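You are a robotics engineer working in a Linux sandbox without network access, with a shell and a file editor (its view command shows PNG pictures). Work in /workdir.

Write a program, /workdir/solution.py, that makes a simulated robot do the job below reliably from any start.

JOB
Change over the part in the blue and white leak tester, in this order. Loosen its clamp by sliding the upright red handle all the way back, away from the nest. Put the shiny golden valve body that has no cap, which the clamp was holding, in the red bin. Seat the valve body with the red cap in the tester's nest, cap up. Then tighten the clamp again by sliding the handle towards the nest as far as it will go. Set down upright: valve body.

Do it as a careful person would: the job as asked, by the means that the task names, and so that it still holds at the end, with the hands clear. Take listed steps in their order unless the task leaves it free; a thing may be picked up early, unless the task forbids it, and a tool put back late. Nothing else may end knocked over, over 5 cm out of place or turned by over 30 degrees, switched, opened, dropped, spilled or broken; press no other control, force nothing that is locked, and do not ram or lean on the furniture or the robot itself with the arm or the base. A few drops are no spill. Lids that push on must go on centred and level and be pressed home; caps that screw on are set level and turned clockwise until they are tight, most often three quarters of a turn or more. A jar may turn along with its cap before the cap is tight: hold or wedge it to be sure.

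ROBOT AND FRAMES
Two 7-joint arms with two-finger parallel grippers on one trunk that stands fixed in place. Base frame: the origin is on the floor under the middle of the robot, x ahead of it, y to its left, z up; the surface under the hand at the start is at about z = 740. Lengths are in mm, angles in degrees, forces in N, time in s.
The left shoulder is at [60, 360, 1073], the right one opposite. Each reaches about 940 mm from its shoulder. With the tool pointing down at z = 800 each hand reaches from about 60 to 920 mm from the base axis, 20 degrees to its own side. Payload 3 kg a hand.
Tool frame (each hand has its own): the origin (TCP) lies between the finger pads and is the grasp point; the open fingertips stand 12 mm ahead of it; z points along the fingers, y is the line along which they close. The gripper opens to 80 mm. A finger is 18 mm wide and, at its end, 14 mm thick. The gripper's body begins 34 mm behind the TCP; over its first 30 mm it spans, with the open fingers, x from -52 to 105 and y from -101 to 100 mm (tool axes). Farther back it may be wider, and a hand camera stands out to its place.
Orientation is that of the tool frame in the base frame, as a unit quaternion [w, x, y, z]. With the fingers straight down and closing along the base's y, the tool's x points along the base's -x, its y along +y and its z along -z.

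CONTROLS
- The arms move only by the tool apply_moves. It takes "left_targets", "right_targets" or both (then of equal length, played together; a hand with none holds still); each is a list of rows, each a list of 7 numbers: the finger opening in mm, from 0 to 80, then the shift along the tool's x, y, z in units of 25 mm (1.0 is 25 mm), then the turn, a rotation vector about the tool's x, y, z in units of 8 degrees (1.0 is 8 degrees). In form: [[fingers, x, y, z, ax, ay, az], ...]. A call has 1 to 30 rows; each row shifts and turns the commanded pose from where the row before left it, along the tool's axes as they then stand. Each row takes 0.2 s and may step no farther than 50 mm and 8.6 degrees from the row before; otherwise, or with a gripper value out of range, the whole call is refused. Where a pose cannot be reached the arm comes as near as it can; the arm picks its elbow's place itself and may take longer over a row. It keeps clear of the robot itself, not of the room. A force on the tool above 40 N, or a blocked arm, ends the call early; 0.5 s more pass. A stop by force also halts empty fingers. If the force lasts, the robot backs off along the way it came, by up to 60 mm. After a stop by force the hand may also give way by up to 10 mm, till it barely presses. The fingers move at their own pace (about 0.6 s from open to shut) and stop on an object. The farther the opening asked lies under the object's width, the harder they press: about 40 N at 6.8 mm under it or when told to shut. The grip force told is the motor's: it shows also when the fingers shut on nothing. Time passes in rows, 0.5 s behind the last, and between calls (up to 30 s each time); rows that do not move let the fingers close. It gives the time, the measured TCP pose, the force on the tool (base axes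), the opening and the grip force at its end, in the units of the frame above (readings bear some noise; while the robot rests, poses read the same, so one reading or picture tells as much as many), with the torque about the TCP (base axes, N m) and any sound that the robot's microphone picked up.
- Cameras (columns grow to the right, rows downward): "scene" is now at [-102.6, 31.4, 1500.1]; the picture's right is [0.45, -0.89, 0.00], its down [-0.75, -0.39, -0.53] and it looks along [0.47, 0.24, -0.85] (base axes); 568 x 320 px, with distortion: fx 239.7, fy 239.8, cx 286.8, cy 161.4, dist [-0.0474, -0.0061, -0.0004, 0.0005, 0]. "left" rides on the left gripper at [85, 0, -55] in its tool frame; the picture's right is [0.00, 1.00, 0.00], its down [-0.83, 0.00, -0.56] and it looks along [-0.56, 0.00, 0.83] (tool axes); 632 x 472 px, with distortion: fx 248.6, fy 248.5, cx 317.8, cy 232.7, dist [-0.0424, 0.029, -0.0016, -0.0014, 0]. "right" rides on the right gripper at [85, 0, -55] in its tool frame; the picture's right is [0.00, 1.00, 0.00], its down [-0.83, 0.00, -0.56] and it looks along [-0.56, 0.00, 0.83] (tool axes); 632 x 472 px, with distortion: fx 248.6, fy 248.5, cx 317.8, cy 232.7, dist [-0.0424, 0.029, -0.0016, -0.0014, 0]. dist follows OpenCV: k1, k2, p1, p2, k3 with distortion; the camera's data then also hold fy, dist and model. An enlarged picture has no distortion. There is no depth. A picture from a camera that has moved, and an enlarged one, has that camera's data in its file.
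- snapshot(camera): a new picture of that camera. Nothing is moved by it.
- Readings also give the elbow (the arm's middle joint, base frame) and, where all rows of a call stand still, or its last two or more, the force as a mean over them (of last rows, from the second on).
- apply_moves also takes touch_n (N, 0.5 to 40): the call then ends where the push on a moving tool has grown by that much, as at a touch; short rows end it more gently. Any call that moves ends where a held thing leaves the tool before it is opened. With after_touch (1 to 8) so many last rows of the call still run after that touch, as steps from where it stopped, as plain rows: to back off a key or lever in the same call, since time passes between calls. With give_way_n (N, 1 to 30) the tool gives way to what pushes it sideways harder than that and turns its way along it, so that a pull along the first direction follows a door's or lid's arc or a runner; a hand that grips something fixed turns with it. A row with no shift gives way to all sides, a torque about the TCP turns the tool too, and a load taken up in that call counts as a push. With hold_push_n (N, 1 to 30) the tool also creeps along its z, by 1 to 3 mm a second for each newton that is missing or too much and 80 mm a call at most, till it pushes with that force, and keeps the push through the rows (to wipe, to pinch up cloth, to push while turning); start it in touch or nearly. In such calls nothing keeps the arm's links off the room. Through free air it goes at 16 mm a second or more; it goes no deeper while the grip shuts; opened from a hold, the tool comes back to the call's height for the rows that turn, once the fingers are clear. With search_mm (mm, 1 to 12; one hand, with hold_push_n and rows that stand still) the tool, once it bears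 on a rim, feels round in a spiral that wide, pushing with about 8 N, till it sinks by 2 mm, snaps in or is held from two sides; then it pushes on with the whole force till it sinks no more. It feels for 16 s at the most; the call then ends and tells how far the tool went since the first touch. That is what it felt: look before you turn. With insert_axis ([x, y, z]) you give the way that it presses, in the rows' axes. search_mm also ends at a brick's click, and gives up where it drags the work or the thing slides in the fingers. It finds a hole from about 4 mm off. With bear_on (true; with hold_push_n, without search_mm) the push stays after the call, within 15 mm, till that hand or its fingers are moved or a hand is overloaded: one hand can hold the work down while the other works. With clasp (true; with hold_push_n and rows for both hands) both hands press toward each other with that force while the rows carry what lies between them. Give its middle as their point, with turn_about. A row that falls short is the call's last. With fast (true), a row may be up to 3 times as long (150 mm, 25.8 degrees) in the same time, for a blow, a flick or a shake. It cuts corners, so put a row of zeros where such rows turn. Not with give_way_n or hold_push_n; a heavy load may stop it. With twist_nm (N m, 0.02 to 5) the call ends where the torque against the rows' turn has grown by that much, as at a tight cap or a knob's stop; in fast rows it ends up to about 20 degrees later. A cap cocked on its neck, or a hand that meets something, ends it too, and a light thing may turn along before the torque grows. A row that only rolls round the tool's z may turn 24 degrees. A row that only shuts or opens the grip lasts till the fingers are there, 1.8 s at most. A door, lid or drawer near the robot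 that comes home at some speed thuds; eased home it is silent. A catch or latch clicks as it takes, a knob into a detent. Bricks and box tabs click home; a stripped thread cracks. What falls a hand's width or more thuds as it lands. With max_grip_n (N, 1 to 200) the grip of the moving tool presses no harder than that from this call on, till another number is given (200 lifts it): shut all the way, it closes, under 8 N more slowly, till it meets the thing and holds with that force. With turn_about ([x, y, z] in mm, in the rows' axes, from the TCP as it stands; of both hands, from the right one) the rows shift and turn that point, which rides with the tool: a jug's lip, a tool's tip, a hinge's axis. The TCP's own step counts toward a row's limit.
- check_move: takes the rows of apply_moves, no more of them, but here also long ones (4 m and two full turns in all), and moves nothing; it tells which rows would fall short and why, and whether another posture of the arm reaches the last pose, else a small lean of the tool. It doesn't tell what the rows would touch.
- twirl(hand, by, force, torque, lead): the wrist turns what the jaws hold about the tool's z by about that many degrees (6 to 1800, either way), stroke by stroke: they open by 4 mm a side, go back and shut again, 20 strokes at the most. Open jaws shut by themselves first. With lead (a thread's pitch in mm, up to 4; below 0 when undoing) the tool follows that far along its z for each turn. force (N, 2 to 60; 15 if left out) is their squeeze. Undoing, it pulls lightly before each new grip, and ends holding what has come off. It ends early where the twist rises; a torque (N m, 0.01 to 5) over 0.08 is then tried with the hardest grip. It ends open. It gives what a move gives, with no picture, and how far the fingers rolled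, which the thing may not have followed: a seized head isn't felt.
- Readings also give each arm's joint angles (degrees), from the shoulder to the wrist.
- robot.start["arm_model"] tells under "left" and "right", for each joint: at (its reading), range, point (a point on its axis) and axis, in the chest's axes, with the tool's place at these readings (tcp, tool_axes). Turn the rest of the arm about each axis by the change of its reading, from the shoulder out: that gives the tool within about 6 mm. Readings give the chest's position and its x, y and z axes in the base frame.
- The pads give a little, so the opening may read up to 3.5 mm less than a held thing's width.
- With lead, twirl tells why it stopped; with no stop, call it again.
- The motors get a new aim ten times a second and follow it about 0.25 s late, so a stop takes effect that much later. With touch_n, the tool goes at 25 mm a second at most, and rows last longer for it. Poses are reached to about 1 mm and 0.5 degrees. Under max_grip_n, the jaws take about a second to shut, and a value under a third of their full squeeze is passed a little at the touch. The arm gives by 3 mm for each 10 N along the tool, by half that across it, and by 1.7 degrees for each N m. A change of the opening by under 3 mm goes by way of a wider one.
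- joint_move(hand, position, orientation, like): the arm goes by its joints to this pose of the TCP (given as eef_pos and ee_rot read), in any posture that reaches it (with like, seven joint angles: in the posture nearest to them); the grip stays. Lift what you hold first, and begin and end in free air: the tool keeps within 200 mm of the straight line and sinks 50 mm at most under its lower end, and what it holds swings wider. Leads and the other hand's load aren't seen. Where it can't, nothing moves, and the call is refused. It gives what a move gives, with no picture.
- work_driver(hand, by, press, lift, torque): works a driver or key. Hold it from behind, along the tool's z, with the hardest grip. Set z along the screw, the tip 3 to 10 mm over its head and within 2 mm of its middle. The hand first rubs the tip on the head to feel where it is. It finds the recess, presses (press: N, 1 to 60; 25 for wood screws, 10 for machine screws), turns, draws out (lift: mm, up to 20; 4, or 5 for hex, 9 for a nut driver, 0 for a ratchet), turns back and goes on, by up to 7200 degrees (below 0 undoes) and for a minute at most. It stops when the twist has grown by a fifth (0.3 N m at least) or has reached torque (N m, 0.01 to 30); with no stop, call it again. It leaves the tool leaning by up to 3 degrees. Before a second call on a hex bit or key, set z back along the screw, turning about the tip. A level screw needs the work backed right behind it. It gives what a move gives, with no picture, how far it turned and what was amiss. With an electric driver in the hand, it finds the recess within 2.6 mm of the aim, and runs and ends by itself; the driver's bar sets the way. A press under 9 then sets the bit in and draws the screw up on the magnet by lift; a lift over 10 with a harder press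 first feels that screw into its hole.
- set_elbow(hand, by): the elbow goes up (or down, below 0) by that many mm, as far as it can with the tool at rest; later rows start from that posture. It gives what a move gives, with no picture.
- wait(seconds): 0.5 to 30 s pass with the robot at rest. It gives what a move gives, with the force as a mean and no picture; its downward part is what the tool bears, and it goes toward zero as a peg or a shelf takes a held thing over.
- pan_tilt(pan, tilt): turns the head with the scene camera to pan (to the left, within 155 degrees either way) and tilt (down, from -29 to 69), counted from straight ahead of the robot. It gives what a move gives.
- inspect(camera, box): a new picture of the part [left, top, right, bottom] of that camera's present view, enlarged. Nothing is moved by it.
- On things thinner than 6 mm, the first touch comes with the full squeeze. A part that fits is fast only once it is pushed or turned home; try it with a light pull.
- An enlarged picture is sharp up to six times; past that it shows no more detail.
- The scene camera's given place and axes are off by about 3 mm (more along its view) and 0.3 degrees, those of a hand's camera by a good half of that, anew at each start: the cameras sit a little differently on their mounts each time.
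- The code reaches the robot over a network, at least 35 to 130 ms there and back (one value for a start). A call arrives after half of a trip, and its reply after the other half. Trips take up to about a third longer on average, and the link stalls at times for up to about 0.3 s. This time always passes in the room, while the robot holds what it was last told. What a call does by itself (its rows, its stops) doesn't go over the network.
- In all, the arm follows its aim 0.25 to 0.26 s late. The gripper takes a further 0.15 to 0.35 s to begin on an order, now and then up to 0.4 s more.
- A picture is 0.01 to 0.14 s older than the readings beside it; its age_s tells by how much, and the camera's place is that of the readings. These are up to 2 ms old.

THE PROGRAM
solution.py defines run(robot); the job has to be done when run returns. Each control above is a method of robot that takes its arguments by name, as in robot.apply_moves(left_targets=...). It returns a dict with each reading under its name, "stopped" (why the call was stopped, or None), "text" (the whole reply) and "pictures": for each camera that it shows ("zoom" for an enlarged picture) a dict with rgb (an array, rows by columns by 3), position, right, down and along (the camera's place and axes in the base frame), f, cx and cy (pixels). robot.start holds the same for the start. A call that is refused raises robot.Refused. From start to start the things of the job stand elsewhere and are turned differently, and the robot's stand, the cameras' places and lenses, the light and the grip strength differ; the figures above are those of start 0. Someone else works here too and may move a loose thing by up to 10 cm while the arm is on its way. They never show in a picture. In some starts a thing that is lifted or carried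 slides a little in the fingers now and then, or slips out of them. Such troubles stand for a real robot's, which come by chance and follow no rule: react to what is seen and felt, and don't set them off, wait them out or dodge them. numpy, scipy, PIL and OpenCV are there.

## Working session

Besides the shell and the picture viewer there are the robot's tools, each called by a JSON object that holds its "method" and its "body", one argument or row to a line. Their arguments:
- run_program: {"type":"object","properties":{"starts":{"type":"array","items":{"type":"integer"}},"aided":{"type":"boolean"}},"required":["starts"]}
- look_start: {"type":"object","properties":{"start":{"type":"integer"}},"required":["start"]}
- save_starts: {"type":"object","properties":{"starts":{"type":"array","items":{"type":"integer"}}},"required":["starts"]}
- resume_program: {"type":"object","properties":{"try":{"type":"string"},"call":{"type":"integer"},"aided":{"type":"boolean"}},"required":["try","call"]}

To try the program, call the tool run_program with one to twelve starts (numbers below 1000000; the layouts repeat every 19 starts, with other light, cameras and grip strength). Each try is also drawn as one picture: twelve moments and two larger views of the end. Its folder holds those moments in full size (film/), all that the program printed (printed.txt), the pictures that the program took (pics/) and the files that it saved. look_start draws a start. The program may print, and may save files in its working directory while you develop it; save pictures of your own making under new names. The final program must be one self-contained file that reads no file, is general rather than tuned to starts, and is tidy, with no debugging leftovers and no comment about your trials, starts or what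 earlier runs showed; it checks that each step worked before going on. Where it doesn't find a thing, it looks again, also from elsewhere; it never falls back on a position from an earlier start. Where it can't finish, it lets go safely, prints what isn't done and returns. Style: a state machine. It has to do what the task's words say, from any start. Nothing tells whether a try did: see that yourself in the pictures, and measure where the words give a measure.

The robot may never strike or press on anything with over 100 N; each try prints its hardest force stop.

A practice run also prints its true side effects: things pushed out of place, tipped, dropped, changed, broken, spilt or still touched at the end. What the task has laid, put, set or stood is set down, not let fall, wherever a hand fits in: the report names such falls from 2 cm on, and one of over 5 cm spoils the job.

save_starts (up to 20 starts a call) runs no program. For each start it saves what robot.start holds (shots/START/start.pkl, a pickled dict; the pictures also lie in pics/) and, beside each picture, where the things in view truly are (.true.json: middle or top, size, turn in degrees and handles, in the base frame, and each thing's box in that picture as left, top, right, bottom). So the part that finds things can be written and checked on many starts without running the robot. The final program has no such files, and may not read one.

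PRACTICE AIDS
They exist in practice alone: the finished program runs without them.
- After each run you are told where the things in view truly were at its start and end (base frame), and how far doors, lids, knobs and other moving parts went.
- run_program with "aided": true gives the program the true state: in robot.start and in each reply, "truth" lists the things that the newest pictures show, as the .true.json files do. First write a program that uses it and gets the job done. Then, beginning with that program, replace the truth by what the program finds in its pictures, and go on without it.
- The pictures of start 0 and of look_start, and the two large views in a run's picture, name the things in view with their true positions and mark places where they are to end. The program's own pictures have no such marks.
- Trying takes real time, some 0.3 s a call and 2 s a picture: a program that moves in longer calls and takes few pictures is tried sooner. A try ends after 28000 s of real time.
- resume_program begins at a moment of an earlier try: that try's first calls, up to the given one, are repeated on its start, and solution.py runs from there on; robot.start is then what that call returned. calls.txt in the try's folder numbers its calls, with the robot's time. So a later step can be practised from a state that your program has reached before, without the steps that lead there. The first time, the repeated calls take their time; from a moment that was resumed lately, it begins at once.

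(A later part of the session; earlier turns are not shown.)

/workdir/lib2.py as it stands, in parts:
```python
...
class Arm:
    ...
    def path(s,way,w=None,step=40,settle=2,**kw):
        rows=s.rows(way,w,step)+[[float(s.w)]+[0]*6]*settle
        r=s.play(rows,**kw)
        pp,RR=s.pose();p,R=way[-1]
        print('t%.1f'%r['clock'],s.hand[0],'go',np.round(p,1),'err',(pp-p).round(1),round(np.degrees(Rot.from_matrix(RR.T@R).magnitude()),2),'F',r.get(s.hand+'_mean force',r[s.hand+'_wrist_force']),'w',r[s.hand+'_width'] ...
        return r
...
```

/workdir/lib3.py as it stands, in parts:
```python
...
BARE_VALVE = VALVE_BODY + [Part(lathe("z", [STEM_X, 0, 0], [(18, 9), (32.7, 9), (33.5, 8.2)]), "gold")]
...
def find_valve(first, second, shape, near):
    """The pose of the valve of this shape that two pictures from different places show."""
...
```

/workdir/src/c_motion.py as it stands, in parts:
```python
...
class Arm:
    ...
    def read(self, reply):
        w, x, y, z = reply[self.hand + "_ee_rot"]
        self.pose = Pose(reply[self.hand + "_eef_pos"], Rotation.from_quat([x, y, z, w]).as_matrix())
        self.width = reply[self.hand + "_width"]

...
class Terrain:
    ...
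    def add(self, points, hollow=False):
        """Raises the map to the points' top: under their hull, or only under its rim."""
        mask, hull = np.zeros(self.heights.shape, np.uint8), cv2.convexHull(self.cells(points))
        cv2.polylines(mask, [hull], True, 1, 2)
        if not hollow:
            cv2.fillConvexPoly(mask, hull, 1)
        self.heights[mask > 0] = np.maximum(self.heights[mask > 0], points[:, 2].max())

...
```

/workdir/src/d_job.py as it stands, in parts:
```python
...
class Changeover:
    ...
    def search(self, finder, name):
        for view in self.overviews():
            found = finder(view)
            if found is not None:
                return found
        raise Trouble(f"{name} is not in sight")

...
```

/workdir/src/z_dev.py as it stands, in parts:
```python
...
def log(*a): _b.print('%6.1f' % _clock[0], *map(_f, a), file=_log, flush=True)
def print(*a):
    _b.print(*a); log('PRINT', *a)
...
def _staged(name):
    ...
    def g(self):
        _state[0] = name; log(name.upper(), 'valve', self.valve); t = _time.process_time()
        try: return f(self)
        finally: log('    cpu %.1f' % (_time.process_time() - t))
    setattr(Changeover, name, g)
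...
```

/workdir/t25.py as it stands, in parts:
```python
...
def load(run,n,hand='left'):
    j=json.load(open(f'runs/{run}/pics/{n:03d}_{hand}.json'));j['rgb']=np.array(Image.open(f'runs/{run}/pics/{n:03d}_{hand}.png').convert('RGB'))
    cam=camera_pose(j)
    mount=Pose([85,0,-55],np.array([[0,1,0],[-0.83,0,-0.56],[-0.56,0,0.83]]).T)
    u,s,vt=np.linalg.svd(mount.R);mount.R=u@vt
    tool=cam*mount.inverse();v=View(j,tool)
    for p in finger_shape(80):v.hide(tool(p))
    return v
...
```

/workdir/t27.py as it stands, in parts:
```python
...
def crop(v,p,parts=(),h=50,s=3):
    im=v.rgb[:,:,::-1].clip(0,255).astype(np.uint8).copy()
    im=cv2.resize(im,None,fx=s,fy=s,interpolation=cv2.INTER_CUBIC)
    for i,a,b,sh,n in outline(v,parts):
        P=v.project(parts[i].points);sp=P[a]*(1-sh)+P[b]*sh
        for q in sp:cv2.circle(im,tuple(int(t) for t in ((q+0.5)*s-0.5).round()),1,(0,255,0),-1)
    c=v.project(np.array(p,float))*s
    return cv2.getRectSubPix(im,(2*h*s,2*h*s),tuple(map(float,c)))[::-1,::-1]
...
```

{"method": "run_program", "body": {
  "starts": [20,24,26,27,28,29],
  "aided": true
}}

```text
start 20: the program ran to its end; ended at 217 s after 149 calls; force stops 0; side effects: none; picture: runs/040_start20/film.png
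truly, at the start (base frame, mm): tester clamp middle [740.0, 45.0, 811.0], slid to 27.0 (shut 0.0, open 35.0); cracked valve body middle [740.0, 135.0, 795.0], turned -90.0 degrees; scrap bin middle [396.0, -59.0, 770.0], turned 19.0 degrees; capped valve body middle [400.0, 80.0, 767.0], turned -90.0 degrees; leak tester nest top [740.0, 135.0, 768.0], turned -90.0 degrees; press lever middle [812.0, -240.0, 1095.0], turned to -0.0 degrees (shut 0.0, open 100.0); press ram middle [800.0, -190.0, 966.0], slid to 0.0 (shut 0.0, open 42.0); rework bin middle [530.0, -250.0, 770.0], turned -88.0 degrees; marking punch middle [800.0, -190.0, 867.0], slid to -0.0 (shut 0.0, open 5.0); brass valve blank middle [595.0, 400.0, 771.0], turned -88.0 degrees; finished parts tray middle [555.0, 200.0, 750.0], turned -90.0 degrees; air valve lever middle [850.0, 124.0, 924.0], turned to 0.0 degrees (shut 0.0, open 90.0); red dust cap middle [400.0, 74.0, 791.0], turned -90.0 degrees; brass valve blank middle [525.0, 470.0, 771.0], turned -96.0 degrees; blank tray middle [560.0, 470.0, 750.0], turned -90.0 degrees; sponge middle [530.0, -430.0, 756.0]
truly, at the end (base frame, mm): tester clamp middle [740.0, 50.0, 811.0], slid to 32.5 (shut 0.0, open 35.0); cracked valve body middle [396.0, -59.0, 771.0], turned -89.0 degrees; scrap bin middle [396.0, -59.0, 770.0], turned 19.0 degrees; capped valve body middle [738.0, 138.0, 795.0], turned -90.0 degrees; leak tester nest top [740.0, 135.0, 768.0], turned -90.0 degrees; red dust cap middle [738.0, 132.0, 819.0], turned -90.0 degrees; air valve lever middle [850.0, 124.0, 924.0], turned to 0.0 degrees (shut 0.0, open 90.0); test button middle [850.0, 30.0, 897.0], slid to -0.0 (shut 0.0, open 4.0); finished parts tray middle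 [555.0, 200.0, 750.0], turned -90.0 degrees; small spray bottle trigger middle [295.0, -670.0, 920.0], turned to -0.0 degrees (shut 0.0, open 20.0); press ram middle [800.0, -190.0, 966.0], slid to 0.0 (shut 0.0, open 42.0); marking punch middle [800.0, -190.0, 867.0], slid to -0.0 (shut 0.0, open 5.0); small spray bottle middle [300.0, -640.0, 852.0], turned 80.0 degrees; thread plug gauge middle [890.0, 300.0, 753.0], turned -82.0 degrees; brass valve blank middle [595.0, 400.0, 771.0], turned -88.0 degrees; bench scale tare button middle [739.0, 425.0, 759.0], slid to -0.0 (shut 0.0, open 2.0)
truly, parts that move: tester clamp slides from 0 (shut) to 35 (open) mm: 27 at the start, -0 to 32.5 on the way, 32.5 at the end; press lever turns from 0 (shut) to 100 (open) degrees: -0 at the start, -0 to -0 on the way, -0 at the end; press ram slides from 0 (shut) to 42 (open) mm: 0 at the start, 0 to 0 on the way, 0 at the end; marking punch slides from 0 (shut) to 5 (open) mm: -0 at the start, -0 to -0 on the way, -0 at the end; air valve lever turns from 0 (shut) to 90 (open) degrees: 0 at the start, 0 to 0 on the way, 0 at the end; small spray bottle trigger turns from 0 (shut) to 20 (open) degrees: -0 at the start, -0 to -0 on the way, -0 at the end; bench scale tare button slides from 0 (shut) to 2 (open) mm: -0 at the start, -0 to -0 on the way, -0 at the end; test button slides from 0 (shut) to 4 (open) mm: -0 at the start, -0 to -0 on the way, -0 at the end
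INJECTED DROP bare [741. 130. 876.]
CARRY: the held thing left the tool
CARRY: stopped in row 7 (left hand): the held thing left the tool; the commanded pose is now the measured one
The changeover is done.

start 24: the program ran to its end; ended at 166 s after 129 calls; force stops 0; side effects: none; picture: runs/040_start24/film.png
truly, at the start (base frame, mm): tester clamp middle [740.0, 45.0, 811.0], slid to 27.0 (shut 0.0, open 35.0); cracked valve body middle [740.0, 135.0, 795.0], turned -90.0 degrees; scrap bin middle [432.0, -77.0, 770.0], turned 86.0 degrees; capped valve body middle [400.0, 80.0, 767.0], turned -90.0 degrees; leak tester nest top [740.0, 135.0, 768.0], turned -90.0 degrees; rework bin middle [530.0, -250.0, 770.0], turned -88.0 degrees; press ram middle [800.0, -190.0, 966.0], slid to 0.0 (shut 0.0, open 42.0); press lever middle [812.0, -240.0, 1095.0], turned to -0.0 degrees (shut 0.0, open 100.0); sponge middle [530.0, -430.0, 756.0]; marking punch middle [800.0, -190.0, 867.0], slid to -0.0 (shut 0.0, open 5.0); red dust cap middle [400.0, 74.0, 791.0], turned -90.0 degrees; finished parts tray middle [555.0, 200.0, 750.0], turned -90.0 degrees; brush switch middle [747.0, -430.0, 780.0], turned to -30.0 degrees (shut -30.0, open 30.0); air valve lever middle [850.0, 124.0, 924.0], turned to 0.0 degrees (shut 0.0, open 90.0); brass valve blank middle [595.0, 400.0, 771.0], turned -88.0 degrees; deburring brush middle [870.0, -430.0, 883.0], turned to 0.0 degrees (shut 0.0, open 360.0)
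truly, at the end (base frame, mm): tester clamp middle [740.0, 18.0, 811.0], slid to -0.0 (shut 0.0, open 35.0); cracked valve body middle [742.0, 113.0, 791.0], turned -97.0 degrees; scrap bin middle [432.0, -77.0, 770.0], turned 86.0 degrees; capped valve body middle [400.0, 80.0, 767.0], turned -90.0 degrees; leak tester nest top [740.0, 135.0, 768.0], turned -90.0 degrees; air valve lever middle [850.0, 124.0, 924.0], turned to 0.0 degrees (shut 0.0, open 90.0); test button middle [850.0, 30.0, 897.0], slid to -0.0 (shut 0.0, open 4.0); finished parts tray middle [555.0, 200.0, 750.0], turned -90.0 degrees; small spray bottle trigger middle [295.0, -670.0, 920.0], turned to -0.0 degrees (shut 0.0, open 20.0); press ram middle [800.0, -190.0, 966.0], slid to 0.0 (shut 0.0, open 42.0); thread plug gauge middle [890.0, 300.0, 753.0], turned -82.0 degrees; red dust cap middle [400.0, 74.0, 791.0], turned -90.0 degrees; brass valve blank middle [595.0, 400.0, 771.0], turned -88.0 degrees; small spray bottle middle [300.0, -640.0, 852.0], turned 80.0 degrees; bench scale tare button middle [739.0, 425.0, 759.0], slid to -0.0 (shut 0.0, open 2.0); sponge middle [530.0, -430.0, 756.0]
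truly, parts that move: tester clamp slides from 0 (shut) to 35 (open) mm: 27 at the start, -0 to 27.6 on the way, -0 at the end; press ram slides from 0 (shut) to 42 (open) mm: 0 at the start, 0 to 0 on the way, 0 at the end; press lever turns from 0 (shut) to 100 (open) degrees: -0 at the start, -0 to -0 on the way, -0 at the end; marking punch slides from 0 (shut) to 5 (open) mm: -0 at the start, -0 to -0 on the way, -0 at the end; brush switch turns from -30 (shut) to 30 (open) degrees: -30 at the start, -30 to -30 on the way, -30 at the end; air valve lever turns from 0 (shut) to 90 (open) degrees: 0 at the start, 0 to 0 on the way, 0 at the end; deburring brush turns from 0 (shut) to 360 (open) degrees: 0 at the start, 0 to 0 on the way, 0 at the end; small spray bottle trigger turns from 0 (shut) to 20 (open) degrees: -0 at the start, -0 to -0 on the way, -0 at the end
INJECTED DROP bare [721. 129. 876.]
CARRY: the held thing left the tool
GRASP: the valve body is no longer where it was seen
GRASP: the fingers missed the valve body
GRASP: the fingers missed the valve body
PLAN: there is no room to grasp the valve body
PLAN: there is no room to grasp the valve body
PLAN: there is no room to grasp the valve body
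PLAN: there is no room to grasp the valve body
Not done: put the old valve body in the red bin; seat the capped valve body in the nest; tighten the clamp

start 26: the program ran to its end; ended at 159 s after 107 calls; force stops 0; side effects: none; picture: runs/040_start26/film.png
truly, at the start (base frame, mm): tester clamp middle [740.0, -5.0, 811.0], slid to 27.0 (shut 0.0, open 35.0); cracked valve body middle [740.0, 85.0, 795.0], turned -90.0 degrees; scrap bin middle [358.0, -101.0, 770.0], turned 146.0 degrees; capped valve body middle [400.0, 30.0, 767.0], turned -90.0 degrees; leak tester nest top [740.0, 85.0, 768.0], turned -90.0 degrees; press lever middle [812.0, -290.0, 1095.0], turned to -0.0 degrees (shut 0.0, open 100.0); press ram middle [800.0, -240.0, 966.0], slid to 0.0 (shut 0.0, open 42.0); air valve lever middle [850.0, 74.0, 924.0], turned to 0.0 degrees (shut 0.0, open 90.0); finished parts tray middle [555.0, 150.0, 750.0], turned -90.0 degrees; marking punch middle [800.0, -240.0, 867.0], slid to -0.0 (shut 0.0, open 5.0); rework bin middle [530.0, -300.0, 770.0], turned -88.0 degrees; brass valve blank middle [595.0, 350.0, 771.0], turned -88.0 degrees; red dust cap middle [400.0, 24.0, 791.0], turned -90.0 degrees; sponge middle [530.0, -480.0, 756.0]; brass valve blank middle [525.0, 420.0, 771.0], turned -96.0 degrees; bench scale tare button middle [739.0, 375.0, 759.0], slid to -0.0 (shut 0.0, open 2.0)
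truly, at the end (base frame, mm): tester clamp middle [740.0, 0.0, 811.0], slid to 32.5 (shut 0.0, open 35.0); cracked valve body middle [359.0, -102.0, 771.0], turned -89.0 degrees; scrap bin middle [358.0, -101.0, 770.0], turned 146.0 degrees; capped valve body middle [740.0, 88.0, 795.0], turned -90.0 degrees; leak tester nest top [740.0, 85.0, 768.0], turned -90.0 degrees; red dust cap middle [740.0, 82.0, 819.0], turned -90.0 degrees; air valve lever middle [850.0, 74.0, 924.0], turned to 0.0 degrees (shut 0.0, open 90.0); test button middle [850.0, -20.0, 897.0], slid to -0.0 (shut 0.0, open 4.0); finished parts tray middle [555.0, 150.0, 750.0], turned -90.0 degrees; press ram middle [800.0, -240.0, 966.0], slid to 0.0 (shut 0.0, open 42.0); marking punch middle [800.0, -240.0, 867.0], slid to -0.0 (shut 0.0, open 5.0); small spray bottle trigger middle [295.0, -720.0, 920.0], turned to -0.0 degrees (shut 0.0, open 20.0); thread plug gauge middle [890.0, 250.0, 753.0], turned -82.0 degrees; brass valve blank middle [595.0, 350.0, 771.0], turned -88.0 degrees; small spray bottle middle [300.0, -690.0, 852.0], turned 80.0 degrees; bench scale tare button middle [739.0, 375.0, 759.0], slid to -0.0 (shut 0.0, open 2.0)
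truly, parts that move: tester clamp slides from 0 (shut) to 35 (open) mm: 27 at the start, -0 to 32.5 on the way, 32.5 at the end; press lever turns from 0 (shut) to 100 (open) degrees: -0 at the start, -0 to -0 on the way, -0 at the end; press ram slides from 0 (shut) to 42 (open) mm: 0 at the start, 0 to 0 on the way, 0 at the end; air valve lever turns from 0 (shut) to 90 (open) degrees: 0 at the start, 0 to 0 on the way, 0 at the end; marking punch slides from 0 (shut) to 5 (open) mm: -0 at the start, -0 to -0 on the way, -0 at the end; bench scale tare button slides from 0 (shut) to 2 (open) mm: -0 at the start, -0 to -0 on the way, -0 at the end; test button slides from 0 (shut) to 4 (open) mm: -0 at the start, -0 to -0 on the way, -0 at the end; small spray bottle trigger turns from 0 (shut) to 20 (open) degrees: -0 at the start, -0 to -0 on the way, -0 at the end
INJECTED DROP bare [741.  79. 876.]
CARRY: the held thing left the tool
The changeover is done.

start 27: the program ran to its end; ended at 689 s after 473 calls; force stops 0; side effects: none; picture: runs/040_start27/film.png
truly, at the start (base frame, mm): tester clamp middle [790.0, 45.0, 811.0], slid to 27.0 (shut 0.0, open 35.0); cracked valve body middle [790.0, 135.0, 795.0], turned -90.0 degrees; scrap bin middle [652.0, -77.0, 770.0], turned 151.0 degrees; capped valve body middle [450.0, 80.0, 767.0], turned -90.0 degrees; leak tester nest top [790.0, 135.0, 768.0], turned -90.0 degrees; rework bin middle [580.0, -250.0, 770.0], turned -88.0 degrees; finished parts tray middle [605.0, 200.0, 750.0], turned -90.0 degrees; press lever middle [862.0, -240.0, 1095.0], turned to -0.0 degrees (shut 0.0, open 100.0); press ram middle [850.0, -190.0, 966.0], slid to 0.0 (shut 0.0, open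 42.0); brass valve blank middle [645.0, 400.0, 771.0], turned -88.0 degrees; red dust cap middle [450.0, 74.0, 791.0], turned -90.0 degrees; sponge middle [580.0, -430.0, 756.0]; brass valve blank middle [575.0, 470.0, 771.0], turned -96.0 degrees; marking punch middle [850.0, -190.0, 867.0], slid to -0.0 (shut 0.0, open 5.0); air valve lever middle [900.0, 124.0, 924.0], turned to 0.0 degrees (shut 0.0, open 90.0); blank tray middle [610.0, 470.0, 750.0], turned -90.0 degrees
truly, at the end (base frame, mm): tester clamp middle [790.0, 18.0, 811.0], slid to -0.0 (shut 0.0, open 35.0); cracked valve body middle [386.0, -80.0, 764.0], turned -88.0 degrees; scrap bin middle [652.0, -77.0, 770.0], turned 151.0 degrees; capped valve body middle [450.0, 80.0, 767.0], turned -90.0 degrees; leak tester nest top [790.0, 135.0, 768.0], turned -90.0 degrees; red dust cap middle [450.0, 74.0, 791.0], turned -90.0 degrees; small spray bottle trigger middle [345.0, -670.0, 920.0], turned to -0.0 degrees (shut 0.0, open 20.0); rework bin middle [580.0, -250.0, 770.0], turned -88.0 degrees; small spray bottle middle [350.0, -640.0, 852.0], turned 80.0 degrees; finished parts tray middle [602.0, 202.0, 750.0], turned -91.0 degrees; sponge middle [580.0, -430.0, 756.0]; oil jug middle [670.0, -615.0, 812.0], turned 10.0 degrees
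truly, parts that move: tester clamp slides from 0 (shut) to 35 (open) mm: 27 at the start, -0 to 27.7 on the way, -0 at the end; press lever turns from 0 (shut) to 100 (open) degrees: -0 at the start, -0 to -0 on the way, -0 at the end; press ram slides from 0 (shut) to 42 (open) mm: 0 at the start, 0 to 0 on the way, 0 at the end; marking punch slides from 0 (shut) to 5 (open) mm: -0 at the start, -0 to -0 on the way, -0 at the end; air valve lever turns from 0 (shut) to 90 (open) degrees: 0 at the start, 0 to 0 on the way, 0 at the end; small spray bottle trigger turns from 0 (shut) to 20 (open) degrees: -0 at the start, -0 to -0 on the way, -0 at the end; test button slides from 0 (shut) to 4 (open) mm: -0 at the start, -0 to -0 on the way, -0 at the end; bench scale tare button slides from 0 (shut) to 2 (open) mm: -0 at the start, -0 to -0 on the way, -0 at the end
INJECTED DROP bare [740. 129. 878.]
CARRY: the held thing left the tool
GRASP: the fingers missed the valve body
Not done: put the old valve body in the red bin; seat the capped valve body in the nest; tighten the clamp

start 28: the program ran to its end; ended at 159 s after 106 calls; force stops 0; side effects: none; picture: runs/040_start28/film.png
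truly, at the start (base frame, mm): tester clamp middle [740.0, 95.0, 811.0], slid to 27.0 (shut 0.0, open 35.0); cracked valve body middle [740.0, 185.0, 795.0], turned -90.0 degrees; scrap bin middle [364.0, -79.0, 770.0], turned -115.0 degrees; capped valve body middle [400.0, 130.0, 767.0], turned -90.0 degrees; leak tester nest top [740.0, 185.0, 768.0], turned -90.0 degrees; press lever middle [812.0, -190.0, 1095.0], turned to -0.0 degrees (shut 0.0, open 100.0); press ram middle [800.0, -140.0, 966.0], slid to 0.0 (shut 0.0, open 42.0); red dust cap middle [400.0, 124.0, 791.0], turned -90.0 degrees; finished parts tray middle [555.0, 250.0, 750.0], turned -90.0 degrees; rework bin middle [530.0, -200.0, 770.0], turned -88.0 degrees; marking punch middle [800.0, -140.0, 867.0], slid to -0.0 (shut 0.0, open 5.0); brass valve blank middle [595.0, 450.0, 771.0], turned -88.0 degrees; sponge middle [530.0, -380.0, 756.0]; brass valve blank middle [525.0, 520.0, 771.0], turned -96.0 degrees; air valve lever middle [850.0, 174.0, 924.0], turned to 0.0 degrees (shut 0.0, open 90.0); blank tray middle [560.0, 520.0, 750.0], turned -90.0 degrees
truly, at the end (base frame, mm): tester clamp middle [740.0, 100.0, 811.0], slid to 32.5 (shut 0.0, open 35.0); cracked valve body middle [362.0, -81.0, 771.0], turned -88.0 degrees; scrap bin middle [364.0, -79.0, 770.0], turned -115.0 degrees; capped valve body middle [740.0, 188.0, 795.0], turned -90.0 degrees; leak tester nest top [740.0, 185.0, 768.0], turned -90.0 degrees; red dust cap middle [740.0, 182.0, 819.0], turned -90.0 degrees; air valve lever middle [850.0, 174.0, 924.0], turned to 0.0 degrees (shut 0.0, open 90.0); test button middle [850.0, 80.0, 897.0], slid to -0.0 (shut 0.0, open 4.0); finished parts tray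 middle [555.0, 250.0, 750.0], turned -90.0 degrees; small spray bottle trigger middle [295.0, -620.0, 920.0], turned to -0.0 degrees (shut 0.0, open 20.0); press ram middle [800.0, -140.0, 966.0], slid to 0.0 (shut 0.0, open 42.0); marking punch middle [800.0, -140.0, 867.0], slid to -0.0 (shut 0.0, open 5.0); small spray bottle middle [300.0, -590.0, 852.0], turned 80.0 degrees; thread plug gauge middle [890.0, 350.0, 753.0], turned -82.0 degrees; brass valve blank middle [595.0, 450.0, 771.0], turned -88.0 degrees; bench scale tare button middle [739.0, 475.0, 759.0], slid to -0.0 (shut 0.0, open 2.0)
truly, parts that move: tester clamp slides from 0 (shut) to 35 (open) mm: 27 at the start, -0 to 32.5 on the way, 32.5 at the end; press lever turns from 0 (shut) to 100 (open) degrees: -0 at the start, -0 to -0 on the way, -0 at the end; press ram slides from 0 (shut) to 42 (open) mm: 0 at the start, 0 to 0 on the way, 0 at the end; marking punch slides from 0 (shut) to 5 (open) mm: -0 at the start, -0 to -0 on the way, -0 at the end; air valve lever turns from 0 (shut) to 90 (open) degrees: 0 at the start, 0 to 0 on the way, 0 at the end; small spray bottle trigger turns from 0 (shut) to 20 (open) degrees: -0 at the start, -0 to -0 on the way, -0 at the end; test button slides from 0 (shut) to 4 (open) mm: -0 at the start, -0 to -0 on the way, -0 at the end; bench scale tare button slides from 0 (shut) to 2 (open) mm: -0 at the start, -0 to -0 on the way, -0 at the end
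INJECTED DROP bare [739. 179. 877.]
CARRY: the held thing left the tool
The changeover is done.

start 29: the program ran to its end; ended at 148 s after 103 calls; force stops 0; side effects: none; picture: runs/040_start29/film.png
truly, at the start (base frame, mm): tester clamp middle [740.0, 95.0, 811.0], slid to 27.0 (shut 0.0, open 35.0); cracked valve body middle [740.0, 185.0, 795.0], turned -90.0 degrees; scrap bin middle [500.0, -23.0, 770.0], turned 97.0 degrees; capped valve body middle [400.0, 130.0, 767.0], turned -90.0 degrees; leak tester nest top [740.0, 185.0, 768.0], turned -90.0 degrees; press lever middle [812.0, -190.0, 1095.0], turned to -0.0 degrees (shut 0.0, open 100.0); press ram middle [800.0, -140.0, 966.0], slid to 0.0 (shut 0.0, open 42.0); rework bin middle [530.0, -200.0, 770.0], turned -88.0 degrees; red dust cap middle [400.0, 124.0, 791.0], turned -90.0 degrees; marking punch middle [800.0, -140.0, 867.0], slid to -0.0 (shut 0.0, open 5.0); finished parts tray middle [555.0, 250.0, 750.0], turned -90.0 degrees; air valve lever middle [850.0, 174.0, 924.0], turned to 0.0 degrees (shut 0.0, open 90.0); brass valve blank middle [595.0, 450.0, 771.0], turned -88.0 degrees; sponge middle [530.0, -380.0, 756.0]; test button middle [850.0, 80.0, 897.0], slid to -0.0 (shut 0.0, open 4.0); brass valve blank middle [525.0, 520.0, 771.0], turned -96.0 degrees
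truly, at the end (base frame, mm): tester clamp middle [740.0, 100.0, 811.0], slid to 32.5 (shut 0.0, open 35.0); cracked valve body middle [499.0, -25.0, 771.0], turned -90.0 degrees; scrap bin middle [500.0, -23.0, 770.0], turned 97.0 degrees; capped valve body middle [739.0, 188.0, 795.0], turned -90.0 degrees; leak tester nest top [740.0, 185.0, 768.0], turned -90.0 degrees; red dust cap middle [739.0, 182.0, 819.0], turned -90.0 degrees; air valve lever middle [850.0, 174.0, 924.0], turned to 0.0 degrees (shut 0.0, open 90.0); test button middle [850.0, 80.0, 897.0], slid to -0.0 (shut 0.0, open 4.0); finished parts tray middle [555.0, 250.0, 750.0], turned -90.0 degrees; small spray bottle trigger middle [295.0, -620.0, 920.0], turned to -0.0 degrees (shut 0.0, open 20.0); press ram middle [800.0, -140.0, 966.0], slid to 0.0 (shut 0.0, open 42.0); marking punch middle [800.0, -140.0, 867.0], slid to -0.0 (shut 0.0, open 5.0); small spray bottle middle [300.0, -590.0, 852.0], turned 80.0 degrees; thread plug gauge middle [890.0, 350.0, 753.0], turned -82.0 degrees; brass valve blank middle [595.0, 450.0, 771.0], turned -88.0 degrees; bench scale tare button middle [739.0, 475.0, 759.0], slid to -0.0 (shut 0.0, open 2.0)
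truly, parts that move: tester clamp slides from 0 (shut) to 35 (open) mm: 27 at the start, -0 to 32.5 on the way, 32.5 at the end; press lever turns from 0 (shut) to 100 (open) degrees: -0 at the start, -0 to -0 on the way, -0 at the end; press ram slides from 0 (shut) to 42 (open) mm: 0 at the start, 0 to 0 on the way, 0 at the end; marking punch slides from 0 (shut) to 5 (open) mm: -0 at the start, -0 to -0 on the way, -0 at the end; air valve lever turns from 0 (shut) to 90 (open) degrees: 0 at the start, 0 to 0 on the way, 0 at the end; test button slides from 0 (shut) to 4 (open) mm: -0 at the start, -0 to -0 on the way, -0 at the end; small spray bottle trigger turns from 0 (shut) to 20 (open) degrees: -0 at the start, -0 to -0 on the way, -0 at the end; bench scale tare button slides from 0 (shut) to 2 (open) mm: -0 at the start, -0 to -0 on the way, -0 at the end
INJECTED DROP bare [740. 178. 875.]
CARRY: the held thing left the tool
The changeover is done.
```

```bash
cd /workdir && for s in 24 27; do echo == $s; grep -E "LOAD|EXAMINED|chose|PRINT" runs/040_start$s/log.txt | awk '$1>44' | sed 's/  */ /g; s/\.00//g' | cut -c1-165 | head -44; done
```

```text
== 24
 46.5 PRINT INJECTED DROP bare [721. 129. 876.]
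 46.5 PRINT CARRY: the held thing left the tool
 54.0 EXAMINED ([736.1 124.9 788. ] yaw -84.3 tilt 64.6) true [[741, 125, 792], -86, 71]
 59.0 chose True left 30.70 pick yaw 5 lean 26 target ([ 360. -240. 761.] yaw -90.3 tilt 60.0) put yaw -0 lean 30
 63.5 PRINT GRASP: the valve body is no longer where it was seen
 70.5 EXAMINED ([733.8 123.9 790.3] yaw -88.6 tilt 11.4) true [[741, 125, 792], -86, 71]
 75.1 chose True left 30.70 pick yaw 2 lean 5 target ([ 360. -240. 761.] yaw -90.3 tilt 0.0) put yaw -0 lean 15
 86.0 PRINT GRASP: the fingers missed the valve body
 94.2 EXAMINED ([734.3 123.9 790.3] yaw -89.5 tilt 43.2) true [[741, 125, 792], -86, 71]
 98.9 chose True left 30.70 pick yaw 2 lean 27 target ([360. 220. 761.] yaw -90.3 tilt 60.0) put yaw -0 lean 10
 111.5 PRINT GRASP: the fingers missed the valve body
 119.5 EXAMINED ([735.3 114.3 790.2] yaw -97.1 tilt 51.7) true [[742, 113, 791], -97, 90]
 124.1 chose False left
 124.1 PRINT PLAN: there is no room to grasp the valve body
 129.9 EXAMINED ([735.6 114.5 790. ] yaw -96.5 tilt 52.6) true [[742, 113, 791], -97, 90]
 134.6 chose False left
 134.6 PRINT PLAN: there is no room to grasp the valve body
 140.3 EXAMINED ([735.6 114.2 790.3] yaw -97.9 tilt 95.4) true [[742, 113, 791], -97, 90]
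 147.6 chose False left
 147.6 PRINT PLAN: there is no room to grasp the valve body
 153.8 EXAMINED ([736.4 114.5 788.9] yaw -99.0 tilt 92.8) true [[742, 113, 791], -97, 90]
 158.7 chose False left
 158.7 PRINT PLAN: there is no room to grasp the valve body
 164.4 EXAMINED ([736.5 114.4 789. ] yaw -98.9 tilt 92.8) true [[742, 113, 791], -97, 90]
 166.2 PRINT Not done: put the old valve body in the red bin; seat the capped valve body in the nest; tighten the clamp
== 27
 44.9 LOAD same ([791.9 135.4 789.2] yaw -91.7 tilt 0.0) true [[792, 135, 795], -90, 0]
 46.7 LOAD same ([792.6 136.3 841.3] yaw -91.0 tilt 0.1) true [[792, 136, 848], -90, 0]
 49.8 PRINT INJECTED DROP bare [740. 129. 878.]
 49.8 PRINT CARRY: the held thing left the tool
 57.3 EXAMINED None true [[639, 126, 771], -53, 90]
 66.0 EXAMINED ([640.5 131.9 770.7] yaw 171.4 tilt 88.2) true [[639, 126, 771], -53, 90]
 70.7 chose True left 57.60 pick yaw 94 lean 8 target ([380. -80. 766.8] yaw 0.0 tilt 90.0) put yaw -0 lean 0
 82.5 LOAD SLID ([636.9 135.9 767.5] yaw -113.8 tilt 93.9) true [[638, 125, 772], 176, 90]
 84.8 LOAD SLID ([639.4 136.3 842.2] yaw -121.3 tilt 95.2) true [[640, 125, 847], 179, 89]
 89.0 LOAD SLID ([377.2 -79.8 846.4] yaw 110.4 tilt 90.9) true [[368, -80, 849], 34, 85]
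 108.5 EXAMINED ([376.5 -80.8 767.8] yaw 154.0 tilt 92.3) true [[370, -80, 767], 179, 90]
 113.1 chose True left 58 pick yaw 0 lean 42 target ([380. -80. 760.6] yaw -90.0 tilt 0.0) put yaw -90 lean 50
 126.0 LOAD SLID ([377.3 -80.2 768.1] yaw -168.8 tilt 92.3) true [[370, -80, 767], 94, 90]
 128.2 LOAD SLID ([376.9 -79.9 844.6] yaw -175.3 tilt 92.5) true [[370, -80, 844], -111, 90]
 132.2 LOAD SLID ([380.6 -79.6 842.8] yaw -88.9 tilt 2.3) true [[380, -79, 850], -89, 3]
 154.6 EXAMINED ([371.9 -78.6 758.7] yaw -90.1 tilt 14.0) true [[369, -79, 767], -90, 23]
 159.4 chose True left 30.70 pick yaw 0 lean 14 target ([380. -80. 760.6] yaw -90.0 tilt 0.0) put yaw -0 lean 0
 171.7 PRINT GRASP: the fingers missed the valve body
 179.9 EXAMINED ([333.7 -77.5 760.3] yaw -91.1 tilt 109.0) true [[327, -77, 759], -92, 115]
 184.8 chose True left 72 pick yaw 0 lean 29 target ([380. -80. 760.6] yaw -90.0 tilt 60.0) put yaw -0 lean 20
 195.0 LOAD SLID ([335. -78.5 762.1] yaw -93.6 tilt 111.6) true [[328, -78, 759], -92, 114]
 197.2 LOAD SLID ([335.4 -78.5 844.4] yaw -93.1 tilt 114.0) true [[327, -78, 842], -92, 114]
 200.1 LOAD SLID ([378.5 -80.1 844. ] yaw -90.8 tilt 62.6) true [[372, -80, 849], -91, 62]
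 220.7 EXAMINED ([377.8 -81.6 759.7] yaw -89.1 tilt 52.4) true [[372, -81, 764], -89, 60]
 225.8 chose True left 30.70 pick yaw 2 lean 37 target ([380. -80. 760.6] yaw -90.0 tilt 0.0) put yaw -0 lean 15
 237.3 LOAD SLID ([379.5 -81. 762.2] yaw -89.0 tilt 62.4) true [[373, -82, 764], -89, 60]
 239.5 LOAD same ([378.8 -81.3 842.9] yaw -88.9 tilt 62.4) true [[358, -82, 833], -93, 15]
 242.2 LOAD same ([378.5 -80.4 841.9] yaw -89.9 tilt 0.3) true [[369, -81, 849], -106, 24]
 255.0 LOAD same ([379.5 -79.7 842.1] yaw -89.9 tilt 0.2) true [[370, -80, 849], -105, 25]
 256.2 LOAD same ([379.5 -79.7 842.1] yaw -89.9 tilt 0.2) true [[370, -81, 849], -105, 25]
 268.0 LOAD same ([380. -79.6 843.8] yaw -90.2 tilt 0.1) true [[371, -80, 851], -106, 24]
 269.2 LOAD same ([380. -79.6 843.8] yaw -90.2 tilt 0.1) true [[371, -80, 851], -106, 24]
 286.7 EXAMINED ([365.4 -82.9 759.9] yaw -102.4 tilt 20.3) true [[367, -84, 767], -103, 23]
 291.2 chose True left 30.70 pick yaw -12 lean 20 target ([380. -80. 760.6] yaw -90.0 tilt 0.0) put yaw -0 lean 0
 302.2 LOAD SLID ([365.8 -82.6 761.5] yaw -103.9 tilt 18.3) true [[367, -83, 767], -102, 23]
 304.4 LOAD SLID ([366.4 -83.9 842.2] yaw -103.8 tilt 17.7) true [[368, -84, 848], -102, 23]
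 306.0 LOAD SLID ([379.7 -79.4 843.5] yaw -91.1 tilt 0.7) true [[380, -79, 849], -88, 5]
 318.6 LOAD SLID ([379.9 -79.2 843.2] yaw -89.8 tilt 0.1) true [[380, -79, 849], -87, 5]
 319.8 LOAD same ([381. -79.5 842.3] yaw -89.8 tilt 0.2) true [[381, -79, 848], -87, 5]
 339.5 EXAMINED ([423.7 -79. 760. ] yaw -87.8 tilt 119.5) true [[429, -79, 759], -88, 115]
 344.5 chose True left 72 pick yaw 1 lean 30 target ([380. -80. 760.6] yaw -90.0 tilt 60.0) put yaw -0 lean 30
 355.3 LOAD SLID ([423.8 -79.2 758.5] yaw -87.6 tilt 122.1) true [[429, -78, 759], -88, 114]
 357.5 LOAD SLID ([423.8 -80. 842.8] yaw -88.3 tilt 121.9) true [[429, -79, 843], -88, 114]
 360.5 LOAD SLID ([379. -79.2 843.3] yaw -90.2 tilt 54.8) true [[382, -79, 847], -89, 52]
```

```bash
cd /workdir && cat t25.py t27.py | head -70; ls runs/040_start27/pics | grep -c left.png; grep -n -E "look|EXAMINED" runs/040_start27/log.txt | sed 's/  */ /g' | cut -c1-100 | sed -n '18,34p'; ls runs/040_start27/pics | head -8; cat runs/040_start27/pics/$(ls runs/040_start27/pics | grep left.json | sed -n 20p)
```

```text
import glob,sys,time,collections,json
from PIL import Image
for f in sorted(glob.glob('/workdir/src/[a-d]_*.py')):exec(open(f).read())
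def load(run,n,hand='left'):
    j=json.load(open(f'runs/{run}/pics/{n:03d}_{hand}.json'));j['rgb']=np.array(Image.open(f'runs/{run}/pics/{n:03d}_{hand}.png').convert('RGB'))
    cam=camera_pose(j)
    mount=Pose([85,0,-55],np.array([[0,1,0],[-0.83,0,-0.56],[-0.56,0,0.83]]).T)
    u,s,vt=np.linalg.svd(mount.R);mount.R=u@vt
    tool=cam*mount.inverse();v=View(j,tool)
    for p in finger_shape(80):v.hide(tool(p))
    return v
def mk(side):
    a=Arm.__new__(Arm);a.hand='left' if side>0 else 'right';a.shoulder=np.array([60,360*side,1073.]);a.aim=Pose([500,0,950],DOWN);a.reaches=lambda w:True;return a
def case(run,N,binp,biny,valve):
    c=Changeover.__new__(Changeover);c.left,c.right=mk(1),mk(-1);c.arm=c.left;c.use=lambda a:setattr(c,'arm',a)
    c.tester=Pose(N,np.eye(3));c.slide=0;c.bin=Pose([*binp,740],rot('z',biny));c.shape=CAPPED_VALVE
    ns=[int(f[-13:-10]) for f in sorted(glob.glob(f'runs/{run}/pics/*_left.json'))]
    ov=[n for n in ns if n and abs(load(run,n).tool.p-[520,60,1080]).max()<8]
    c.view=load(run,ov[-1]);c.clutter=find_clutter(c.view);c.valve=valve
    return c
if __name__=='__main__':
  for run,N,b,by,p,yaw,roll in [('019_start33',[740,135,768],[523,-37],8.8,[654.8,124.4,761],-91.3,-60),('019_start34',[740,185,768],[326,-9],8.6,[467.5,133.4,761],-88.4,107),('019_start38',[790,185,768],[528.6,-20],45.6,[387.4,14.9,760],122.7,60)]:
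    c=case(run,N,b,by,Pose(p,rot('z',yaw)@rot('x',roll)))
    print(run,'stem',c.valve.R[:,2].round(2))
    for k in c.clutter:print('   clutter',k.min(0).round(),k.max(0).round())
    t=c.terrain();print('   spots',t.open_spots())
    print('   ',c.choose_grasp())
    im=((t.heights-740).clip(0,120)*2).astype(np.uint8)
    im=cv2.cvtColor(im,cv2.COLOR_GRAY2BGR);cv2.circle(im,tuple(int(x) for x in t.cells(c.valve.p)),5,(0,255,255),1)
    cv2.imwrite(f'v/terr_{run}.png',cv2.resize(im[100:330,60:260].transpose(1,0,2)[::-1,::-1].copy(),None,fx=2,fy=2,interpolation=cv2.INTER_NEAREST))
from t25 import *
def crop(v,p,parts=(),h=50,s=3):
    im=v.rgb[:,:,::-1].clip(0,255).astype(np.uint8).copy()
    im=cv2.resize(im,None,fx=s,fy=s,interpolation=cv2.INTER_CUBIC)
    for i,a,b,sh,n in outline(v,parts):
        P=v.project(parts[i].points);sp=P[a]*(1-sh)+P[b]*sh
        for q in sp:cv2.circle(im,tuple(int(t) for t in ((q+0.5)*s-0.5).round()),1,(0,255,0),-1)
    c=v.project(np.array(p,float))*s
    return cv2.getRectSubPix(im,(2*h*s,2*h*s),tuple(map(float,c)))[::-1,::-1]
if __name__=='__main__':
  rows=[]
  for run,ns,p in (('021_start33',(80,82),[644,83,767]),('021_start33',(94,96),[644,83,767]),('021_start35',(84,86),[702,134,767]),('021_start38',(85,87),[449,98,767])):
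    vs=[load(run,n) for n in ns]
    pose=find_valve(*vs,CAPPED_VALVE,np.array(p,float))
    print(run,pose and (pose.p.round(1),pose.R.T.round(2)),[ (q.spot.round(),round(float(q.yellowness),2)) for v in vs for q in shiny_patches(v,np.array(p))[:2]])
    rows.append(np.hstack([crop(v,p) for v in vs]+[crop(v,p,place(CAPPED_VALVE,pose) if pose else ()) for v in vs]))
  cv2.imwrite('v/a.png',np.vstack(rows))
135
90: 66.0 EXAMINED ([640.5 131.9 770.7] yaw 171.4 tilt 88.2) true [[639.00, 126.00, 771.00], -53.00, 
94: 69.1 look 16 [ 2.2 -0.4 -1.1]
96: 70.7 look 17 [ 2.2 -0.4 -1.1]
102: 75.8 look 18 [ 2.2 -0.4 -1.1]
108: 82.5 look 19 [ 2.2 -0.4 -1.1]
114: 84.8 look 20 [ 2.2 -0.4 -1.1]
118: 89.0 look 21 [ 2.2 -0.4 -1.1]
134: 106.3 look 22 [ 2.2 -0.4 -1.1]
136: 108.5 look 23 [ 2.2 -0.4 -1. ]
140: 108.5 EXAMINED ([376.5 -80.8 767.8] yaw 154.0 tilt 92.3) true [[370.00, -80.00, 767.00], 179.00
144: 111.5 look 24 [ 2.2 -0.4 -1.1]
146: 113.1 look 25 [ 2.2 -0.4 -1.1]
152: 118.8 look 26 [ 2.2 -0.4 -1.1]
158: 126.0 look 27 [ 2.2 -0.4 -1.1]
164: 128.2 look 28 [ 2.2 -0.4 -1.1]
168: 132.2 look 29 [ 2.2 -0.4 -1.1]
184: 152.5 look 30 [ 2.2 -0.4 -1.1]
000_left.json
000_left.png
000_right.json
000_right.png
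000_scene.json
000_scene.png
004_left.json
004_left.png
{"position": [638.0, 50.5, 853.7], "right": [-0.9916, -0.0939, -0.0884], "down": [-0.1267, 0.8396, 0.5283], "along": [0.0247, 0.535, -0.8444], "f": 248.6, "cx": 317.8, "cy": 232.7, "fy": 248.5, "dist": [-0.0424, 0.029, -0.0016, -0.0014, 0], "model": "radial", "age_s": 0.042}
```

```bash
cd /workdir && cat > t33.py <<'EOF'
from t27 import *
import re, pickle, os
def entries(run):
    pics = sorted((int(os.path.basename(f)[:3]), os.path.basename(f)[4:-5]) for f in glob.glob(f'runs/{run}/pics/*.json') if 'scene' not in f and '/000_' not in f)
    L = open(f'runs/{run}/log.txt').read().split('\n')
    n = sum(' look ' in l for l in L)
    if n != len(pics): return n, len(pics), []
    out, k, w, bare = [], 0, 80, True
    for l in L:
        if ' look ' in l: k += 1
        m = re.search(r' w ([\d.]+) F', l)
        if m: w = float(m[1])
        if 'FIND valve None' in l: bare = False
        m = re.search(r'(EXAMINED|LOAD \w+) (.*) true (\[\[.*)$', l)
        if m and bare:
            c, yaw, tilt = eval(m[3])
            e = re.search(r'\[(.*)\] yaw (\S+) tilt (\S+)\)', m[2])
            est = e and ([float(x) for x in e[1].split()], float(e[2]), float(e[3]))
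            ex = m[1] == 'EXAMINED'
            out.append(dict(run=run, t=float(l[:6]), kind='ex' if ex else 'load', pics=pics[k - 2:k] if ex else pics[k - 1:k], w=w, centre=c, yaw=yaw, tilt=tilt, est=est))
    return n, len(pics), out
if __name__ == '__main__':
    D = []
    for d in sorted(glob.glob('runs/0[1-4]*_start*')):
        if os.path.exists(d + '/log.txt'):
            n, m, e = entries(d[5:]); D += e
            if n != m: print(d, n, m, end='; ')
    pickle.dump(D, open('v/bare.pkl', 'wb'))
    print(len(D), collections.Counter((e['kind'], e['tilt'] > 8) for e in D))
EOF
python t33.py | tail -c 900
```

```text
runs/013_start1 35 51; runs/014_start1 0 2; Traceback (most recent call last):
  File "/workdir/t33.py", line 26, in <module>
    n, m, e = entries(d[5:]); D += e
              ~~~~~~~^^^^^^^
  File "/workdir/t33.py", line 18, in entries
    est = e and ([float(x) for x in e[1].split()], float(e[2]), float(e[3]))
                  ~~~~~^^^
ValueError: could not convert string to float: '788.3]'
```

```bash
cd /workdir && sed -i "s/re.search(r'\\\\\[(.\*)\\\\\] yaw/re.search(r'\\\\[([^\\\\]]*)\\\\] yaw/" t33.py && grep -n "e = re.search" t33.py && python t33.py | tail -c 700 && cat > t34.py <<'EOF'
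from t33 import *
D = pickle.load(open('v/bare.pkl', 'rb'))
E = [e for e in D if e['kind'] == 'ex']
seen, sel = set(), []
for e in E:
    key = (e['run'], e['tilt'], tuple(e['centre']))
    if key not in seen and (e['tilt'] > 8 or len(sel) % 7 == 0): seen.add(key); sel.append(e)
print(len(sel))
tiles = []
for e in sel[::max(1, len(sel) // 16)][:16]:
    t = np.hstack([crop(load(e['run'], *p), e['centre'], h=50, s=2) for p in e['pics']]).copy()
    cv2.putText(t, '%s %d/%s' % (e['run'], e['tilt'], e['est'] and round(e['est'][2])), (3, 14), 0, 0.45, (255, 255, 255), 1); tiles.append(t)
while len(tiles) % 4: tiles.append(tiles[0] * 0)
cv2.imwrite('v/a.png', np.vstack([np.hstack(tiles[i:i + 4]) for i in range(0, len(tiles), 4)]))
EOF
python t34.py
```

```text
17:            e = re.search(r'\[([^\]]*)\] yaw (\S+) tilt (\S+)\)', m[2])
runs/013_start1 35 51; runs/014_start1 0 2; runs/022_start33 33 35; 443 Counter({('load', False): 200, ('ex', True): 127, ('ex', False): 58, ('load', True): 58})
30
```

View /workdir/v/a.png

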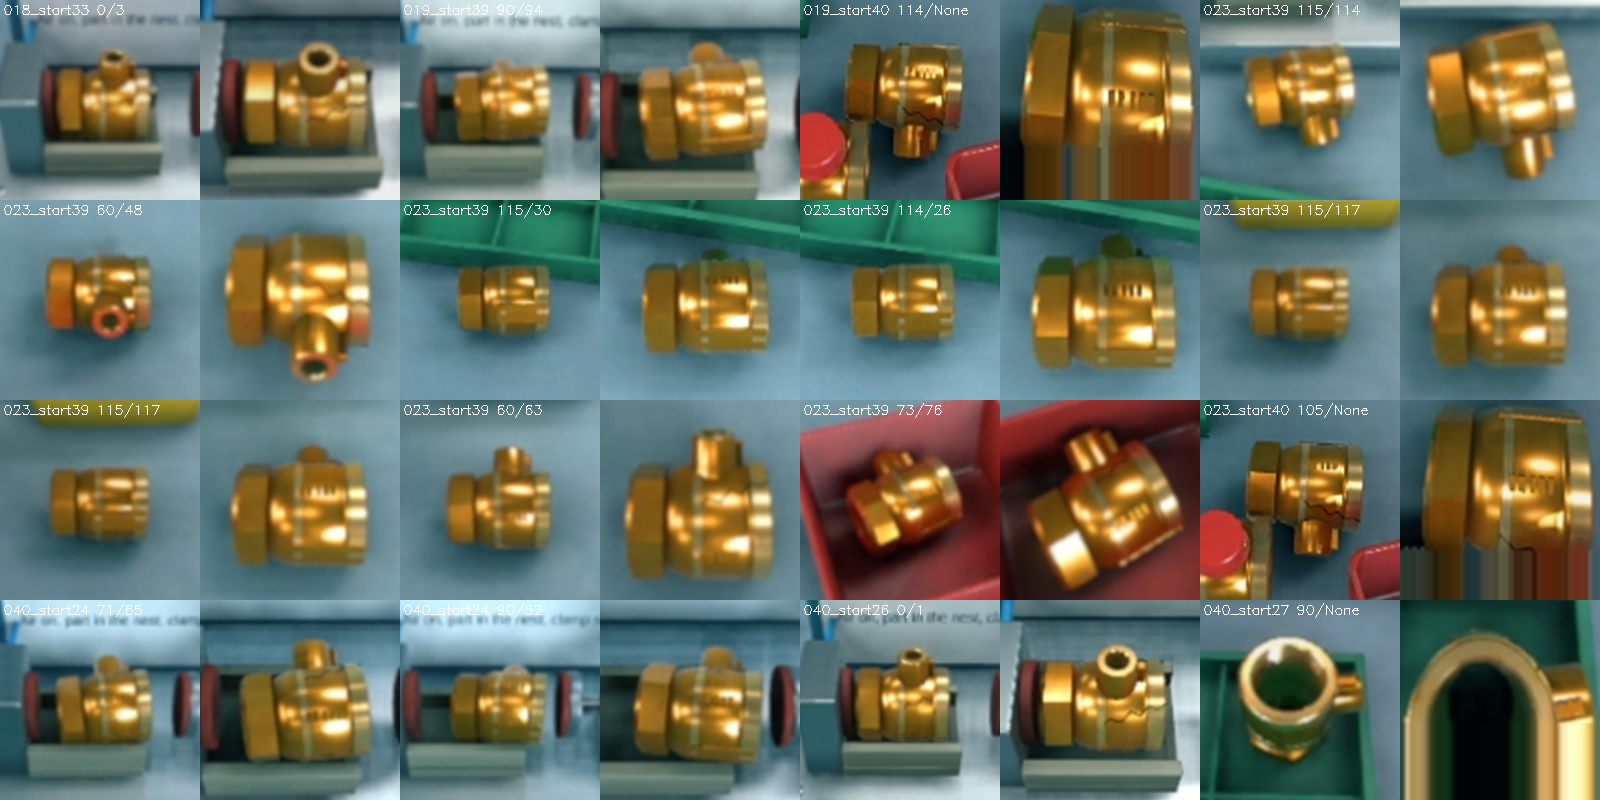

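```bash
cd /workdir && cp -r src v/src_before_hole && cat > t35.py <<'EOF'
import sys
from t33 import *
from multiprocessing import Pool
D = pickle.load(open('v/bare.pkl', 'rb'))
seen, E = set(), []
for e in D:
    key = (e['run'], e['tilt'], tuple(e['centre']))
    if e['kind'] == 'ex' and e['est'] and key not in seen: seen.add(key); E.append(e)
def mount_err(run):
    l = [l for l in open(f'runs/{run}/log.txt') if ' look ' in l and '[' in l][4]
    return np.array(l[l.index('[') + 1:l.index(']')].split(), float)
def views(e):
    vs = [load(e['run'], *p) for p in e['pics']]
    if e['pics'][0][1] == 'left':
        for v in vs: v.origin = v.origin - v.tool.R @ mount_err(e['run'])
    return vs
def one(e):
    t = time.process_time()
    pose = find_valve(*views(e), BARE_VALVE, np.array(e['centre']))
    if pose is None: return None
    return pose.tilt, np.linalg.norm(pose([0, 0, 6.4]) - e['centre']), time.process_time() - t
if __name__ == '__main__':
    R = Pool(8).map(one, E)
    up = [r[0] for e, r in zip(E, R) if r and e['tilt'] < 1]
    print('upright n %d est tilt mean %.1f max %.1f' % (len(up), np.mean(up), max(up)), 'none', sum(r is None for r in R), 'cpu %.1f' % np.mean([r[2] for r in R if r]))
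    err = [(e['tilt'], r[0], r[1]) for e, r in zip(E, R) if r and e['tilt'] >= 1]
    d = np.array([abs(a - b) for a, b, c in err])
    print('tilted n %d median %.1f  >4: %d  >10: %d' % (len(d), np.median(d), (d > 4).sum(), (d > 10).sum()), 'centre>5:', sum(c > 5 for a, b, c in err))
    print(' '.join('%d/%.0f%s' % (a, b, '!' * int(c > 5)) for a, b, c in sorted(err)))
EOF
nproc; python t35.py
```

```text
2
upright n 55 est tilt mean 1.7 max 3.6 none 0 cpu 0.5
tilted n 29 median 5.0  >4: 16  >10: 7 centre>5: 3
1/2 3/1 3/2 23/14 23/20 60/43 60/43 60/45 60/50 60/51 60/52 71/65 73/76 90/43! 90/52! 90/88 90/92 97/103 114/116 115/30! 115/62 115/109 115/110 115/116 115/117 115/117 115/117 115/117 115/120
```

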